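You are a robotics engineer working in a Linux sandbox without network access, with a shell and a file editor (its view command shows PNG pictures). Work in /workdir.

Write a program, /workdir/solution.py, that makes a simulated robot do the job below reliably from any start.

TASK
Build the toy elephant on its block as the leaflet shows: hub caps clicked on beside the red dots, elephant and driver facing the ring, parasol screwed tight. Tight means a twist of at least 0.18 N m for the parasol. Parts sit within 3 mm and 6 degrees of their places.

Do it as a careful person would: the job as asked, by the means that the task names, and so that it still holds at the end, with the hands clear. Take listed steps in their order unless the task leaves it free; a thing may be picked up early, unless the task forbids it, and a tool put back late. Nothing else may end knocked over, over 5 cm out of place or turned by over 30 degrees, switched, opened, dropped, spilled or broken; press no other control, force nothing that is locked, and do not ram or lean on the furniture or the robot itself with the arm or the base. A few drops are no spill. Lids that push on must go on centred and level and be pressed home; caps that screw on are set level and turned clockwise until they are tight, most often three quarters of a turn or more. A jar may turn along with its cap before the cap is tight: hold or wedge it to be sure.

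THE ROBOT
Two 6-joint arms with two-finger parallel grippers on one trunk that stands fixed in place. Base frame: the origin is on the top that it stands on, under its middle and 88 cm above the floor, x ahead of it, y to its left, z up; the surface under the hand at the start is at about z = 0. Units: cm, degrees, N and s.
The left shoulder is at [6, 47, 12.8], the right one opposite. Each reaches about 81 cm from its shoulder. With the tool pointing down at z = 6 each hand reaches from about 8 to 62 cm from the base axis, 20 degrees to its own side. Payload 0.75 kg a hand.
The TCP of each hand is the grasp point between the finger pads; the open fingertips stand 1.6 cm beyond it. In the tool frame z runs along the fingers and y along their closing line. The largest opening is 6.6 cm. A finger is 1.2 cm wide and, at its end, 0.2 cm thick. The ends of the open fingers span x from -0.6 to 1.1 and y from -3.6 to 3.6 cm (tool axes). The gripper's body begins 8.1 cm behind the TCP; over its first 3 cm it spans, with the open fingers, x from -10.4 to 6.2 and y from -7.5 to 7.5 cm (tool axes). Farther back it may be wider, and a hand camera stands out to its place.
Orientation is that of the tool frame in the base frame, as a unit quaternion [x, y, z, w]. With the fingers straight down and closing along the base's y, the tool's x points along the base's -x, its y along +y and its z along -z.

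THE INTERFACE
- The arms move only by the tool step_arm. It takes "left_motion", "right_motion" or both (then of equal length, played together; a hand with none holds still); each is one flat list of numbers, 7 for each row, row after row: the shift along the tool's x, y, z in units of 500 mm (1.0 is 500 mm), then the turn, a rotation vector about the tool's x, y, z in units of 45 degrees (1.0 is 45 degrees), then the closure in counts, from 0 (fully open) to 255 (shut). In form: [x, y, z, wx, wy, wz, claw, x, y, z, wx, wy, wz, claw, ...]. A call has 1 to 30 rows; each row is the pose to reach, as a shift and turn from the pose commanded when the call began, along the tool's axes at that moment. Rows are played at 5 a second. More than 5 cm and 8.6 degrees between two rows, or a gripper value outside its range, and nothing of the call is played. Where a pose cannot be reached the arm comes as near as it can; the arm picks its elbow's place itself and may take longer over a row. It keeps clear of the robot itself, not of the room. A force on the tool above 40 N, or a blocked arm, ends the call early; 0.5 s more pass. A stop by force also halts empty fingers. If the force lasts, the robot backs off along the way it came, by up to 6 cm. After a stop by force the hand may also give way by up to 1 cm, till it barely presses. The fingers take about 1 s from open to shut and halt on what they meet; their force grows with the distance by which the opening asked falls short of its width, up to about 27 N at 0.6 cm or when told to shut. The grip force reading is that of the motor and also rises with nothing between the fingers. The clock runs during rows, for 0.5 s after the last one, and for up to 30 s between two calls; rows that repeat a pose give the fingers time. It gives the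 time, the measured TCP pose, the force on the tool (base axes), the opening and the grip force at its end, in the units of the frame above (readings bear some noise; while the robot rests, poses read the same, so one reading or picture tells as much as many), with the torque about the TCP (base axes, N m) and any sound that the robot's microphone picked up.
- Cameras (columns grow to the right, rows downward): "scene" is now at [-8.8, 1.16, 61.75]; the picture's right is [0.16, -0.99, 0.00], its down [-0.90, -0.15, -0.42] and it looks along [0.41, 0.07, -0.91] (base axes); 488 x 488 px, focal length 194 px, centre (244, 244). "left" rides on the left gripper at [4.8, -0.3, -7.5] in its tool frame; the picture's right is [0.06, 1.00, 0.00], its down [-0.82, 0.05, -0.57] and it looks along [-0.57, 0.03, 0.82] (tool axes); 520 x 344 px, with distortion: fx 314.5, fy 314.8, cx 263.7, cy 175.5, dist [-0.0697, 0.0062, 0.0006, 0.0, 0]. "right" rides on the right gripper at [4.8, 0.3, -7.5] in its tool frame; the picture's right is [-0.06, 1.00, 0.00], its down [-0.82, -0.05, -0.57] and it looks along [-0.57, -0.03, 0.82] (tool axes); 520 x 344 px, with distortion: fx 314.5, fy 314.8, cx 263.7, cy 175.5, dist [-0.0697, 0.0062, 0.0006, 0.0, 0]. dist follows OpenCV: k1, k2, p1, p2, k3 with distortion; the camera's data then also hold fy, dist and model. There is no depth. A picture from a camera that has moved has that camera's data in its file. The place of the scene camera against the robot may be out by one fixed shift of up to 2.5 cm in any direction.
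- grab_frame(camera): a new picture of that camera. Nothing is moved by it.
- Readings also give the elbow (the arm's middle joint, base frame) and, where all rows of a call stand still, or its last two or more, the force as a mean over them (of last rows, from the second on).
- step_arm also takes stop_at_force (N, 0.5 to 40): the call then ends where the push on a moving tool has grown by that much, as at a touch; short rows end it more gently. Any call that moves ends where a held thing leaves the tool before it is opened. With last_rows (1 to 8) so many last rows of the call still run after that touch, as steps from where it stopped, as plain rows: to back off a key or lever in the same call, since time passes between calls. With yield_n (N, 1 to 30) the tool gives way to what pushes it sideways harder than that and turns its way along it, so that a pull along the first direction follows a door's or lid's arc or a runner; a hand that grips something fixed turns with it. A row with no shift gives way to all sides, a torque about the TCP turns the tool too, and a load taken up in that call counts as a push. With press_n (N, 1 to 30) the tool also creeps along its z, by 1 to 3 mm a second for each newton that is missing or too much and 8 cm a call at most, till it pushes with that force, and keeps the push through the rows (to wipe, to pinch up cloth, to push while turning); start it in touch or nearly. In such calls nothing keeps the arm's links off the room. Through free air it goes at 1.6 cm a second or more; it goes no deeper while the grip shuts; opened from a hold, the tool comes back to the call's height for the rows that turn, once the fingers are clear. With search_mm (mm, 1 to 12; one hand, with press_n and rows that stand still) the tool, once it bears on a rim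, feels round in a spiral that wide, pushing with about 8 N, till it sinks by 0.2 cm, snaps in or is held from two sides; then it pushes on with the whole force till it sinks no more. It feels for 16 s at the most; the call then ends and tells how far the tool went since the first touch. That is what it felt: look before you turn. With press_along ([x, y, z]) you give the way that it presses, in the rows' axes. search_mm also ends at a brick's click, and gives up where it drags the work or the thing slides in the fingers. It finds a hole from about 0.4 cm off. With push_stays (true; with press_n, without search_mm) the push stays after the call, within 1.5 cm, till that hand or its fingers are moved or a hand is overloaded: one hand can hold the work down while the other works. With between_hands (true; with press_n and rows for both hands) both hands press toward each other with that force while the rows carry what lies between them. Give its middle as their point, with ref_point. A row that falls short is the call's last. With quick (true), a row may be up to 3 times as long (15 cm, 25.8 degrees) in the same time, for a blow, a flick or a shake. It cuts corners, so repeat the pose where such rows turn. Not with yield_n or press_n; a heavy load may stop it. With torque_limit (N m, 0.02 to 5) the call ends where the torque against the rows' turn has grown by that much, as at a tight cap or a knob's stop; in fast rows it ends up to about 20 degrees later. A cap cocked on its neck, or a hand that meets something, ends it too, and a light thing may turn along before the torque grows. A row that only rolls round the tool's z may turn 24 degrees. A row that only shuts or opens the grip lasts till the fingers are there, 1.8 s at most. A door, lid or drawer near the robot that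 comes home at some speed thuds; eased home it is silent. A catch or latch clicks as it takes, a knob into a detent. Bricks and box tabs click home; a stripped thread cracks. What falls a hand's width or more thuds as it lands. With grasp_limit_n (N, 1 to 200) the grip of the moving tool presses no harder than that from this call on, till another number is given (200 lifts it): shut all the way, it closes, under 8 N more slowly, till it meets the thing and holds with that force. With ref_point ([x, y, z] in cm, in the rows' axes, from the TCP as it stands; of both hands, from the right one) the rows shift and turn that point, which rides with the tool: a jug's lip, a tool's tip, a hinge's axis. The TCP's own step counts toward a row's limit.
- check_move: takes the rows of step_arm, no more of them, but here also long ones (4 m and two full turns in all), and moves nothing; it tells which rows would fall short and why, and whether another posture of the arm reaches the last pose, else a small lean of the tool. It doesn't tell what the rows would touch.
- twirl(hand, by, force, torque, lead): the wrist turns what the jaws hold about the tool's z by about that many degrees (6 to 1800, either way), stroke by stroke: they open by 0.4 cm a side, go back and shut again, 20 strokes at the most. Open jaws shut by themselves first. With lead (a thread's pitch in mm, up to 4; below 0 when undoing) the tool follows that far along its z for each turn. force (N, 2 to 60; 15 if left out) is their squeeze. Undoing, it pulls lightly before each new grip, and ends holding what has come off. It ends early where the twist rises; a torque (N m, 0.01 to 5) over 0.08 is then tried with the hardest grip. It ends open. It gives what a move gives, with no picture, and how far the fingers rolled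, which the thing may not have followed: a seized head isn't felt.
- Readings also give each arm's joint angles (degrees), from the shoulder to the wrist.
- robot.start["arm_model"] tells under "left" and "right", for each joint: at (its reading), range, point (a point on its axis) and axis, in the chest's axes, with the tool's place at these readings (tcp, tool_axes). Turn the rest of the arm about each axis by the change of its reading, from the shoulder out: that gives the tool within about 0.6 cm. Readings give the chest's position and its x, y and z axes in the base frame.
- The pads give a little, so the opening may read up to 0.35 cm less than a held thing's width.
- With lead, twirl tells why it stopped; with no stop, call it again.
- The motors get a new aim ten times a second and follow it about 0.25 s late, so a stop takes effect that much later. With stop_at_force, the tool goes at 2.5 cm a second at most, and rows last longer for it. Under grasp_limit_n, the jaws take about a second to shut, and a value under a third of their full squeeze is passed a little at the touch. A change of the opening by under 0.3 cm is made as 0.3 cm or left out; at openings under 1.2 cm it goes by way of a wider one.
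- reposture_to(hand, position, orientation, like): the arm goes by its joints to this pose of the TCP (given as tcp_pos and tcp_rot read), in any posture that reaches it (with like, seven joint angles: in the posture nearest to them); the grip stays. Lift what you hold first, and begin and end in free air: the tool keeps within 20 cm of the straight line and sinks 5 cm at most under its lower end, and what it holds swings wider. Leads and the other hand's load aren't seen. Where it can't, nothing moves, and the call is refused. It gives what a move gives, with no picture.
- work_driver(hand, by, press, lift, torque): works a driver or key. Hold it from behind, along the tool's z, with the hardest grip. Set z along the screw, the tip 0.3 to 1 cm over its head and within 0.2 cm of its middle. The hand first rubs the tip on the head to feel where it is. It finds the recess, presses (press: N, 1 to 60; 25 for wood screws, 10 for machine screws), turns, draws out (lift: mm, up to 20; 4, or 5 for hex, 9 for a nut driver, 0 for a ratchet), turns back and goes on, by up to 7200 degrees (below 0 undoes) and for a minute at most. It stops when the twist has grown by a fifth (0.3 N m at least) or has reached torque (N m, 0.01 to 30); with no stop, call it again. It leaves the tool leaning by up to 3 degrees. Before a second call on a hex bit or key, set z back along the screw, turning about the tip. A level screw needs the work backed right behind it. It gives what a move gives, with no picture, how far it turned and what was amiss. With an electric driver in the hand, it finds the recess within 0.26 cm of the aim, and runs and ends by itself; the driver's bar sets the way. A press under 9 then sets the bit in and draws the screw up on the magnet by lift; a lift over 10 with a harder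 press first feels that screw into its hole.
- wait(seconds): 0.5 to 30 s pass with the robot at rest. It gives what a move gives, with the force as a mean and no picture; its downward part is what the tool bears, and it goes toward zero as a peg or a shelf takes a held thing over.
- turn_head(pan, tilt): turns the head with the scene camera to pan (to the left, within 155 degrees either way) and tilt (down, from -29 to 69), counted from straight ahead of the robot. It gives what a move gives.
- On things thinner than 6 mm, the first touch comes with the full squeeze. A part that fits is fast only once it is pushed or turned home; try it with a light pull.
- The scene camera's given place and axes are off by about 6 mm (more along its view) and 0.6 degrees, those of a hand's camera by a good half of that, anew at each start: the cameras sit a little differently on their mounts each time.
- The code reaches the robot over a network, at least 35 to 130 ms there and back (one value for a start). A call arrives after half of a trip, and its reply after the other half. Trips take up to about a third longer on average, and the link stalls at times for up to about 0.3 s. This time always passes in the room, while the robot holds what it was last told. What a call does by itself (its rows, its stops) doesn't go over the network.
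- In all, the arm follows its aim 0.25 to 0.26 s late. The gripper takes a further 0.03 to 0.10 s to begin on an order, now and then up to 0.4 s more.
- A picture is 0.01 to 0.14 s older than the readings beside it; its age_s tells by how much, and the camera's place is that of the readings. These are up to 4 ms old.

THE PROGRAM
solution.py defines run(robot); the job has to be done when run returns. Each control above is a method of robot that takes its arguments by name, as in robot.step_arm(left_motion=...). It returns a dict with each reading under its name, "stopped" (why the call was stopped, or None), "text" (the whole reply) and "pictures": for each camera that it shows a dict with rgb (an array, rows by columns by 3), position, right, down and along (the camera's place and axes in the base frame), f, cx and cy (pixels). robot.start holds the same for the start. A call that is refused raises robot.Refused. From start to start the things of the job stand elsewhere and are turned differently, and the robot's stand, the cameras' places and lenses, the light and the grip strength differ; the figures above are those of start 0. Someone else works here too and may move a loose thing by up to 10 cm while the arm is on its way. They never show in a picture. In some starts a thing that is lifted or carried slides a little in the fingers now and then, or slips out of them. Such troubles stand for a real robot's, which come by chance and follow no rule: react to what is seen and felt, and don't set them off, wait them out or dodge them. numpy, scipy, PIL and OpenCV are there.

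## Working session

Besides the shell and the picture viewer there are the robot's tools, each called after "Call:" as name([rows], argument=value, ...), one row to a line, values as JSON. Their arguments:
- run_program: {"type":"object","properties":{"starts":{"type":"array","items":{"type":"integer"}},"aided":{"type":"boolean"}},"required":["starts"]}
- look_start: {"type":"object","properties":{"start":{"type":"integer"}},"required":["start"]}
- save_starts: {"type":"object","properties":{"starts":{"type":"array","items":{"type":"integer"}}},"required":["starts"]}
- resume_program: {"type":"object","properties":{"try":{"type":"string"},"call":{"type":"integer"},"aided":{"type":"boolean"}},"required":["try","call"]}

Start 0 reads:
clock: 0.0
left_tcp_pos: [34.31, 23.96, 25.67]
left_tcp_rot: [0.0, 1.0, 0.004, -0.004]
left_ft_force: [0.7, 0.3, -0.1]
left_torque: [0.03, 0.0, -0.03]
left_opening: 6.6
left_grip_force: 0.1
left_joint angles: [39.1, 1.9, 0.0, 82.3, 0.0, 96.6, 39.0]
left_elbow: [11.4, 42.59, 42.57]
right_tcp_pos: [28.77, -3.8, 25.56]
right_tcp_rot: [-0.001, 1.0, -0.006, -0.003]
right_ft_force: [-0.4, -0.3, -0.6]
right_torque: [0.05, -0.01, 0.01]
right_opening: 6.6
right_grip_force: 0.0
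right_joint angles: [62.2, 32.2, 0.0, 37.3, 0.0, 111.3, 62.1]
right_elbow: [15.79, -28.4, 34.98]
chest position: [0.01, 0.01, 12.81]
chest axes: [[1.0, 0.0004, 0.0], [-0.0004, 1.0, 0.0], [0.0, 0.0, 1.0]]
head pan, tilt: [9.2, 65.4]
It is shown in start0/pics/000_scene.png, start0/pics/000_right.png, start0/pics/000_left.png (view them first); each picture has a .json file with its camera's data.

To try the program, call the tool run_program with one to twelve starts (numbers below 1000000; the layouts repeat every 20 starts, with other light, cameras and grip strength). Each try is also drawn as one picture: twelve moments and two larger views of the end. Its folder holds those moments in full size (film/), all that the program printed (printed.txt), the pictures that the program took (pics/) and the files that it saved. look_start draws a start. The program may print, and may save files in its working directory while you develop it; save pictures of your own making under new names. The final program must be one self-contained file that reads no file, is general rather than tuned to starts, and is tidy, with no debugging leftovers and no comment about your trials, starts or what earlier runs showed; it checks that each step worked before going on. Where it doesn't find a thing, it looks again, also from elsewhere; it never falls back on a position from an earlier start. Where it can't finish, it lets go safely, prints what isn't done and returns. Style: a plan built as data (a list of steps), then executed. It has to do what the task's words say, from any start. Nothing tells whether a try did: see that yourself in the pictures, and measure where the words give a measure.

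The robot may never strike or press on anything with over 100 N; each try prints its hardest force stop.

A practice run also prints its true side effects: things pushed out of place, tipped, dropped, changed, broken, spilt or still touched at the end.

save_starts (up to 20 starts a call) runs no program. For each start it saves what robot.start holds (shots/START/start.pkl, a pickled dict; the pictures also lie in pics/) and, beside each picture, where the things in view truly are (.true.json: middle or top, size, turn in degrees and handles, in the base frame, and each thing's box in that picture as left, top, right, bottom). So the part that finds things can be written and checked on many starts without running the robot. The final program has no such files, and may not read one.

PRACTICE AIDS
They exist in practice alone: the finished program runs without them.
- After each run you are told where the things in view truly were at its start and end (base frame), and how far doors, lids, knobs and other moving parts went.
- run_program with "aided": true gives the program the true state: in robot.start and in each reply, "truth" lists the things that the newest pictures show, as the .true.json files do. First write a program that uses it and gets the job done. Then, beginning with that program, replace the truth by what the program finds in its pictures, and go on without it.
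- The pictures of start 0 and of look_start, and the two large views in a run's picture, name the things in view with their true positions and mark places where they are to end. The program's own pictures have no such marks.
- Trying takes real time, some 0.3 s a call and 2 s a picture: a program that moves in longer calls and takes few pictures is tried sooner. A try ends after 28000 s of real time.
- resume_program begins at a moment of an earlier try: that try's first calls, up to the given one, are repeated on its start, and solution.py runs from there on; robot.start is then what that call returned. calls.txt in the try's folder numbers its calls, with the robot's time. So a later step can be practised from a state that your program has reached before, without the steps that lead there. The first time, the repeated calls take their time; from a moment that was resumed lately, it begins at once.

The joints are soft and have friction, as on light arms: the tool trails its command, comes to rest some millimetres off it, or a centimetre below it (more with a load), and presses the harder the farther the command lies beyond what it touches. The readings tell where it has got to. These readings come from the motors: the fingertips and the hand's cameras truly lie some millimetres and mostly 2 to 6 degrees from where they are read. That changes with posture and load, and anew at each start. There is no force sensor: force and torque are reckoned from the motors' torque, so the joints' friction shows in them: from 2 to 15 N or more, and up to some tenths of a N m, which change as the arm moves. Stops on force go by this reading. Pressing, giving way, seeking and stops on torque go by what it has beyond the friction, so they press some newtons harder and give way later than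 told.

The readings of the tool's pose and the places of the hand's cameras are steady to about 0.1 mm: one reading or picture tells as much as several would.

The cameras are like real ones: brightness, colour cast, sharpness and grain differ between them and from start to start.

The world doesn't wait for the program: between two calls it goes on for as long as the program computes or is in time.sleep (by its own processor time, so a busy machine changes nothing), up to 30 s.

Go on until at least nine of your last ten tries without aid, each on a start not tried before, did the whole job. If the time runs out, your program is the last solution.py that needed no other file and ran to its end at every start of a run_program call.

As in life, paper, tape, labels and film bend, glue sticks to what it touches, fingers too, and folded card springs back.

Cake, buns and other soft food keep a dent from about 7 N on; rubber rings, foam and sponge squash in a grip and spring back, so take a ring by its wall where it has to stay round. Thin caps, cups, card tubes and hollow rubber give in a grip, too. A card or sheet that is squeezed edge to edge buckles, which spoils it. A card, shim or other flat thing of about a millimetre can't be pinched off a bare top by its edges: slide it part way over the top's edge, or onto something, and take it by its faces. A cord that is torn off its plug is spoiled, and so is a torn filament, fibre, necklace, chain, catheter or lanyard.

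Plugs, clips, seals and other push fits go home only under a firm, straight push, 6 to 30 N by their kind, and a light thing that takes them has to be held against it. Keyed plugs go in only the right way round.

```bash
cd /workdir; ls -laR . | head -50; nproc; free -g; python3 -c "import numpy, scipy, cv2, PIL, sys; print(sys.version, numpy.__version__, scipy.__version__, cv2.__version__, PIL.__version__)"
```

```text
.:
total 16
drwxr-xr-x  4 agent agent 4096 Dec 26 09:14 .
drwxr-xr-x 22 root  root  4096 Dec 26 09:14 ..
drwxr-xr-x  2 agent agent 4096 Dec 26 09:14 pics
drwxr-xr-x  3 agent agent 4096 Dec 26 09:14 start0

./pics:
total 8
drwxr-xr-x 2 agent agent 4096 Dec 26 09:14 .
drwxr-xr-x 4 agent agent 4096 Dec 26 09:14 ..

./start0:
total 12
drwxr-xr-x 3 agent agent 4096 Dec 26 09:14 .
drwxr-xr-x 4 agent agent 4096 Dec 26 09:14 ..
drwxr-xr-x 2 agent agent 4096 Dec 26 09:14 pics

./start0/pics:
total 828
drwxr-xr-x 2 agent agent   4096 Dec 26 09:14 .
drwxr-xr-x 3 agent agent   4096 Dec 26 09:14 ..
-rw-r--r-- 1 agent agent    270 Jan  1  1970 000_left.json
-rw-r--r-- 1 agent agent 185630 Jan  1  1970 000_left.png
-rw-r--r-- 1 agent agent    270 Jan  1  1970 000_right.json
-rw-r--r-- 1 agent agent 250027 Jan  1  1970 000_right.png
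-rw-r--r-- 1 agent agent    192 Jan  1  1970 000_scene.json
-rw-r--r-- 1 agent agent 381103 Jan  1  1970 000_scene.png
2
               total        used        free      shared  buff/cache   available
Mem:               3           0           3           0           0           3
Swap:              0           0           0
3.13.15 (main, Aug  5 2026, 12:25:43) [GCC 15.3.0] 2.3.5 1.16.1 4.12.0 12.3.0
```

View /workdir/start0/pics/000_scene.png

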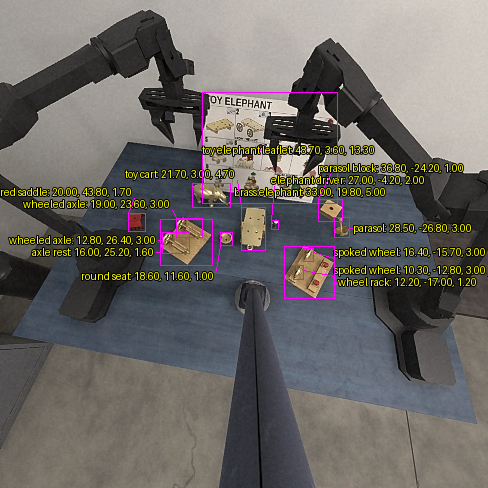

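View /workdir/start0/pics/000_right.png

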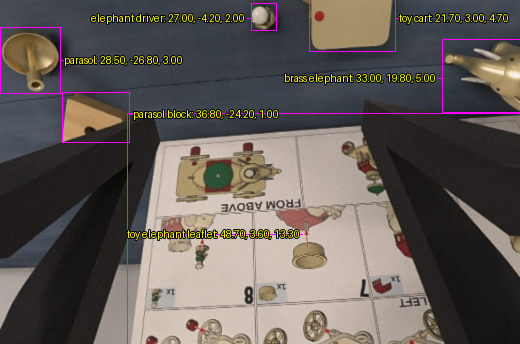

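View /workdir/start0/pics/000_left.png

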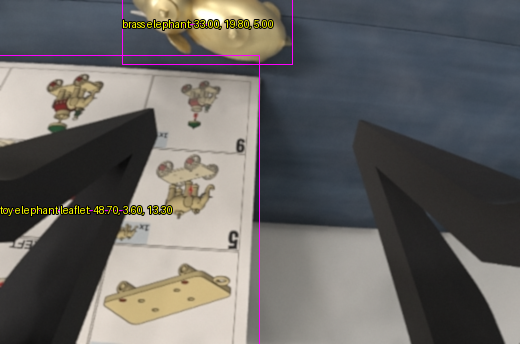

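Call:
save_starts(starts=[0,1,2,3,4,5,6,7,8,9,10,11,12,13,14,15,16,17,18,19])

```text
shots/0: start.pkl, pics/000_scene.true.json, pics/000_right.true.json, pics/000_left.true.json
shots/1: start.pkl, pics/000_scene.true.json, pics/000_right.true.json, pics/000_left.true.json
shots/2: start.pkl, pics/000_scene.true.json, pics/000_right.true.json, pics/000_left.true.json
shots/3: start.pkl, pics/000_scene.true.json, pics/000_right.true.json, pics/000_left.true.json
shots/4: start.pkl, pics/000_scene.true.json, pics/000_right.true.json, pics/000_left.true.json
shots/5: start.pkl, pics/000_scene.true.json, pics/000_right.true.json, pics/000_left.true.json
shots/6: start.pkl, pics/000_scene.true.json, pics/000_right.true.json, pics/000_left.true.json
shots/7: start.pkl, pics/000_scene.true.json, pics/000_right.true.json, pics/000_left.true.json
shots/8: start.pkl, pics/000_scene.true.json, pics/000_right.true.json, pics/000_left.true.json
shots/9: start.pkl, pics/000_scene.true.json, pics/000_right.true.json, pics/000_left.true.json
shots/10: start.pkl, pics/000_scene.true.json, pics/000_right.true.json, pics/000_left.true.json
shots/11: start.pkl, pics/000_scene.true.json, pics/000_right.true.json, pics/000_left.true.json
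shots/12: start.pkl, pics/000_scene.true.json, pics/000_right.true.json, pics/000_left.true.json
shots/13: start.pkl, pics/000_scene.true.json, pics/000_right.true.json, pics/000_left.true.json
shots/14: start.pkl, pics/000_scene.true.json, pics/000_right.true.json, pics/000_left.true.json
shots/15: start.pkl, pics/000_scene.true.json, pics/000_right.true.json, pics/000_left.true.json
shots/16: start.pkl, pics/000_scene.true.json, pics/000_right.true.json, pics/000_left.true.json
shots/17: start.pkl, pics/000_scene.true.json, pics/000_right.true.json, pics/000_left.true.json
shots/18: start.pkl, pics/000_scene.true.json, pics/000_right.true.json, pics/000_left.true.json
shots/19: start.pkl, pics/000_scene.true.json, pics/000_right.true.json, pics/000_left.true.json
```

```bash
cd /workdir; cat start0/pics/*.json; ls -R shots | head -40
```

```text
{"position": [29.58, 23.57, 33.22], "right": [-0.0598, 0.9982, 0.0089], "down": [0.8228, 0.0443, 0.5667], "along": [0.5653, 0.0412, -0.8239], "f": 314.5, "cx": 263.7, "cy": 175.5, "fy": 314.8, "dist": [-0.0697, 0.0062, 0.0006, 0.0, 0], "model": "radial", "age_s": 0.035}{"position": [24.02, -3.4, 33.06], "right": [0.0577, 0.9982, -0.0125], "down": [0.8206, -0.0403, 0.5701], "along": [0.5687, -0.0432, -0.8215], "f": 314.5, "cx": 263.7, "cy": 175.5, "fy": 314.8, "dist": [-0.0697, 0.0062, 0.0006, 0.0, 0], "model": "radial", "age_s": 0.04}{"position": [-8.8, 1.16, 61.75], "right": [0.1597, -0.9872, 0.0], "down": [-0.8977, -0.1452, -0.416], "along": [0.4106, 0.0664, -0.9094], "f": 194.0, "cx": 244.0, "cy": 244.0, "age_s": 0.032}shots:
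0
1
10
11
12
13
14
15
16
17
18
19
2
3
4
5
6
7
8
9

shots/0:
pics
start.pkl

shots/0/pics:
000_left.json
000_left.png
000_left.true.json
000_right.json
000_right.png
000_right.true.json
000_scene.json
000_scene.png
000_scene.true.json

shots/1:
pics
start.pkl
```

```bash
cd /workdir; cat shots/0/pics/000_scene.true.json; echo; python3 -c "
import pickle
d=pickle.load(open('shots/0/start.pkl','rb'))
for k,v in d.items():
    if k=='pictures':
        for c,p in v.items(): print(c,{a:(b.shape if a=='rgb' else b) for a,b in p.items()})
    else: print(k,':',v)
"
```

```text
{"time_s": 0.0, "things": [{"name": "wheeled axle", "centre": [12.8, 26.4, 3.0], "size": [4.8, 4.8, 9.4], "yaw": 66.0, "tilt": 90, "foot_top_z": [0.6, 5.4], "box": [162, 232, 189, 253]}, {"name": "spoked wheel", "centre": [10.3, -12.8, 3.0], "size": [4.8, 4.8, 1.0], "yaw": -25.0, "tilt": 90, "foot_top_z": [0.5, 5.5], "box": [293, 265, 303, 279]}, {"name": "wheeled axle", "centre": [19.0, 23.6, 3.0], "size": [4.8, 4.8, 9.4], "yaw": 66.0, "tilt": 90, "foot_top_z": [0.6, 5.4], "box": [176, 218, 202, 237]}, {"name": "spoked wheel", "centre": [16.4, -15.7, 3.0], "size": [4.8, 4.8, 1.0], "yaw": -25.0, "tilt": 90, "foot_top_z": [0.5, 5.5], "box": [303, 248, 313, 261]}, {"name": "brass elephant", "centre": [33.0, 19.8, 5.0], "size": [5.6, 14.9, 9.9], "yaw": -12.0, "tilt": 0, "foot_top_z": [0.0, 9.9], "box": [192, 183, 230, 207]}, {"name": "red saddle", "centre": [20.0, 43.8, 1.7], "size": [5.6, 4.0, 3.4], "yaw": -163.0, "tilt": 0, "foot_top_z": [0.0, 3.5], "box": [128, 213, 145, 231]}, {"name": "round seat", "centre": [18.6, 11.6, 1.0], "size": [4.1, 4.1, 2.0], "yaw": 6.0, "tilt": 0, "foot_top_z": [0.0, 2.0], "box": [220, 232, 232, 245]}, {"name": "elephant driver", "centre": [27.0, -4.2, 2.0], "size": [2.0, 2.4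, 4.0], "yaw": 125.0, "tilt": 0, "foot_top_z": [0.0, 3.9], "box": [271, 220, 278, 229]}, {"name": "parasol", "centre": [28.5, -26.8, 3.0], "size": [4.7, 4.7, 7.5], "yaw": -165.0, "tilt": 141, "foot_top_z": [-1.8, 7.9], "box": [334, 217, 349, 237]}, {"name": "toy cart", "centre": [21.7, 3.0, 4.7], "size": [6.4, 15.7, 2.1], "yaw": -90.0, "tilt": 0, "foot_top_z": [3.6, 5.7], "box": [241, 207, 265, 250]}, {"name": "toy elephant leaflet", "centre": [48.7, 3.6, 13.3], "size": [42.0, 19.3, 26.5], "yaw": -90.0, "tilt": 0, "foot_top_z": [0.0, 26.5], "box": [202, 92, 337, 203]}, {"name": "axle rest", "centre": [16.0, 25.2, 1.6], "size": [12.0, 13.0, 3.2], "yaw": -114.0, "tilt": 0, "foot_top_z": [0.0, 3.2], "box": [160, 219, 212, 265]}, {"name": "parasol block", "centre": [36.8, -24.2, 1.0], "size": [6.0, 6.0, 2.0], "yaw": -119.0, "tilt": 0, "foot_top_z": [0.0, 2.0], "box": [318, 199, 342, 221]}, {"name": "wheel rack", "centre": [12.2, -17.0, 1.2], "size": [11.0, 14.0, 2.4], "yaw": -115.0, "tilt": 0, "foot_top_z": [0.0, 2.5], "box": [284, 246, 334, 298]}]}
stopped : None
text : clock: 0.0
left_tcp_pos: [34.31, 23.96, 25.67]
left_tcp_rot: [0.0, 1.0, 0.004, -0.004]
left_ft_force: [0.7, 0.3, -0.1]
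left_torque: [0.03, 0.0, -0.03]
left_opening: 6.6
left_grip_force: 0.1
left_joint angles: [39.1, 1.9, 0.0, 82.3, 0.0, 96.6, 39.0]
left_elbow: [11.4, 42.59, 42.57]
right_tcp_pos: [28.77, -3.8, 25.56]
right_tcp_rot: [-0.001, 1.0, -0.006, -0.003]
right_ft_force: [-0.4, -0.3, -0.6]
right_torque: [0.05, -0.01, 0.01]
right_opening: 6.6
right_grip_force: 0.0
right_joint angles: [62.2, 32.2, 0.0, 37.3, 0.0, 111.3, 62.1]
right_elbow: [15.79, -28.4, 34.98]
chest position: [0.01, 0.01, 12.81]
chest axes: [[1.0, 0.0004, 0.0], [-0.0004, 1.0, 0.0], [0.0, 0.0, 1.0]]
head pan, tilt: [9.2, 65.4]
clock : 0.0
left_tcp_pos : [34.31, 23.96, 25.67]
left_tcp_rot : [0.0, 1.0, 0.004, -0.004]
left_ft_force : [0.7, 0.3, -0.1]
left_torque : [0.03, 0.0, -0.03]
left_opening : 6.6
left_grip_force : 0.1
left_joint angles : [39.1, 1.9, 0.0, 82.3, 0.0, 96.6, 39.0]
left_elbow : [11.4, 42.59, 42.57]
right_tcp_pos : [28.77, -3.8, 25.56]
right_tcp_rot : [-0.001, 1.0, -0.006, -0.003]
right_ft_force : [-0.4, -0.3, -0.6]
right_torque : [0.05, -0.01, 0.01]
right_opening : 6.6
right_grip_force : 0.0
right_joint angles : [62.2, 32.2, 0.0, 37.3, 0.0, 111.3, 62.1]
right_elbow : [15.79, -28.4, 34.98]
chest position : [0.01, 0.01, 12.81]
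chest axes : [[1.0, 0.0004, 0.0], [-0.0004, 1.0, 0.0], [0.0, 0.0, 1.0]]
head pan, tilt : [9.2, 65.4]
scene {'position': array([-8.8 ,  1.16, 61.75]), 'right': array([ 0.1597, -0.9872,  0.    ]), 'down': array([-0.8977, -0.1452, -0.416 ]), 'along': array([ 0.4106,  0.0664, -0.9094]), 'f': 194.0, 'cx': 244.0, 'cy': 244.0, 'age_s': 0.032, 'rgb': (488, 488, 3)}
right {'position': array([24.02, -3.4 , 33.06]), 'right': array([ 0.0577,  0.9982, -0.0125]), 'down': array([ 0.8206, -0.0403,  0.5701]), 'along': array([ 0.5687, -0.0432, -0.8215]), 'f': 314.5, 'cx': 263.7, 'cy': 175.5, 'fy': 314.8, 'dist': array([-0.0697,  0.0062,  0.0006,  0.    ,  0.    ]), 'model': 'radial', 'age_s': 0.04, 'rgb': (344, 520, 3)}
left {'position': array([29.58, 23.57, 33.22]), 'right': array([-0.0598,  0.9982,  0.0089]), 'down': array([0.8228, 0.0443, 0.5667]), 'along': array([ 0.5653,  0.0412, -0.8239]), 'f': 314.5, 'cx': 263.7, 'cy': 175.5, 'fy': 314.8, 'dist': array([-0.0697,  0.0062,  0.0006,  0.    ,  0.    ]), 'model': 'radial', 'age_s': 0.035, 'rgb': (344, 520, 3)}
arm_model : {'left': {'at': [39.13, 1.88, 0.0, 82.29, 0.01, 96.58, 39.05], 'range': [[-175.0, 175.0], [-104.0, 70.0], [0.0, 0.0], [2.0, 178.0], [-175.0, 175.0], [-105.0, 126.0], [-175.0, 175.0]], 'point': [[6.0, 47.0, -4.8], [6.0, 47.0, 0.0], [6.0, 47.0, 0.0], [11.38, 42.62, 29.79], [26.81, 30.07, 31.83], [34.53, 23.79, 32.84], [34.42, 23.87, 22.37]], 'axis': [[0.0, 0.0, -1.0], [0.6311, 0.7757, 0.0], [0.0, 0.0, 0.0], [0.6311, 0.7757, 0.0], [-0.7717, 0.6279, -0.1016], [0.6311, 0.7757, -0.0001], [0.0102, -0.0081, 0.9999]], 'slides': [False, False, False, False, False, False, False], 'tcp': [34.33, 23.95, 12.87], 'tool_axes': [[-1.0, 0.0007, 0.0094], [0.0008, 1.0, 0.0081], [-0.0094, 0.0081, -0.9999]]}, 'right': {'at': [62.2, 32.18, 0.0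, 37.3, 0.0, 111.32, 62.1], 'range': [[-175.0, 175.0], [-104.0, 70.0], [0.0, 0.0], [2.0, 178.0], [-175.0, 175.0], [-105.0, 126.0], [-175.0, 175.0]], 'point': [[6.0, -47.0, -4.8], [6.0, -47.0, 0.0], [6.0, -47.0, 0.0], [15.8, -28.41, 22.22], [24.54, -11.84, 29.23], [28.91, -3.55, 32.74], [28.84, -3.68, 22.26]], 'axis': [[0.0, 0.0, 1.0], [-0.8846, 0.4664, 0.0], [0.0, 0.0, 0.0], [-0.8846, 0.4664, 0.0], [0.4368, 0.8285, 0.3505], [-0.8846, 0.4664, 0.0], [-0.0066, -0.0124, -0.9999]], 'slides': [False, False, False, False, False, False, False], 'tcp': [28.78, -3.8, 12.76], 'tool_axes': [[-1.0, -0.0009, 0.0058], [-0.001, 0.9999, -0.0124], [-0.0058, -0.0124, -0.9999]]}}
```

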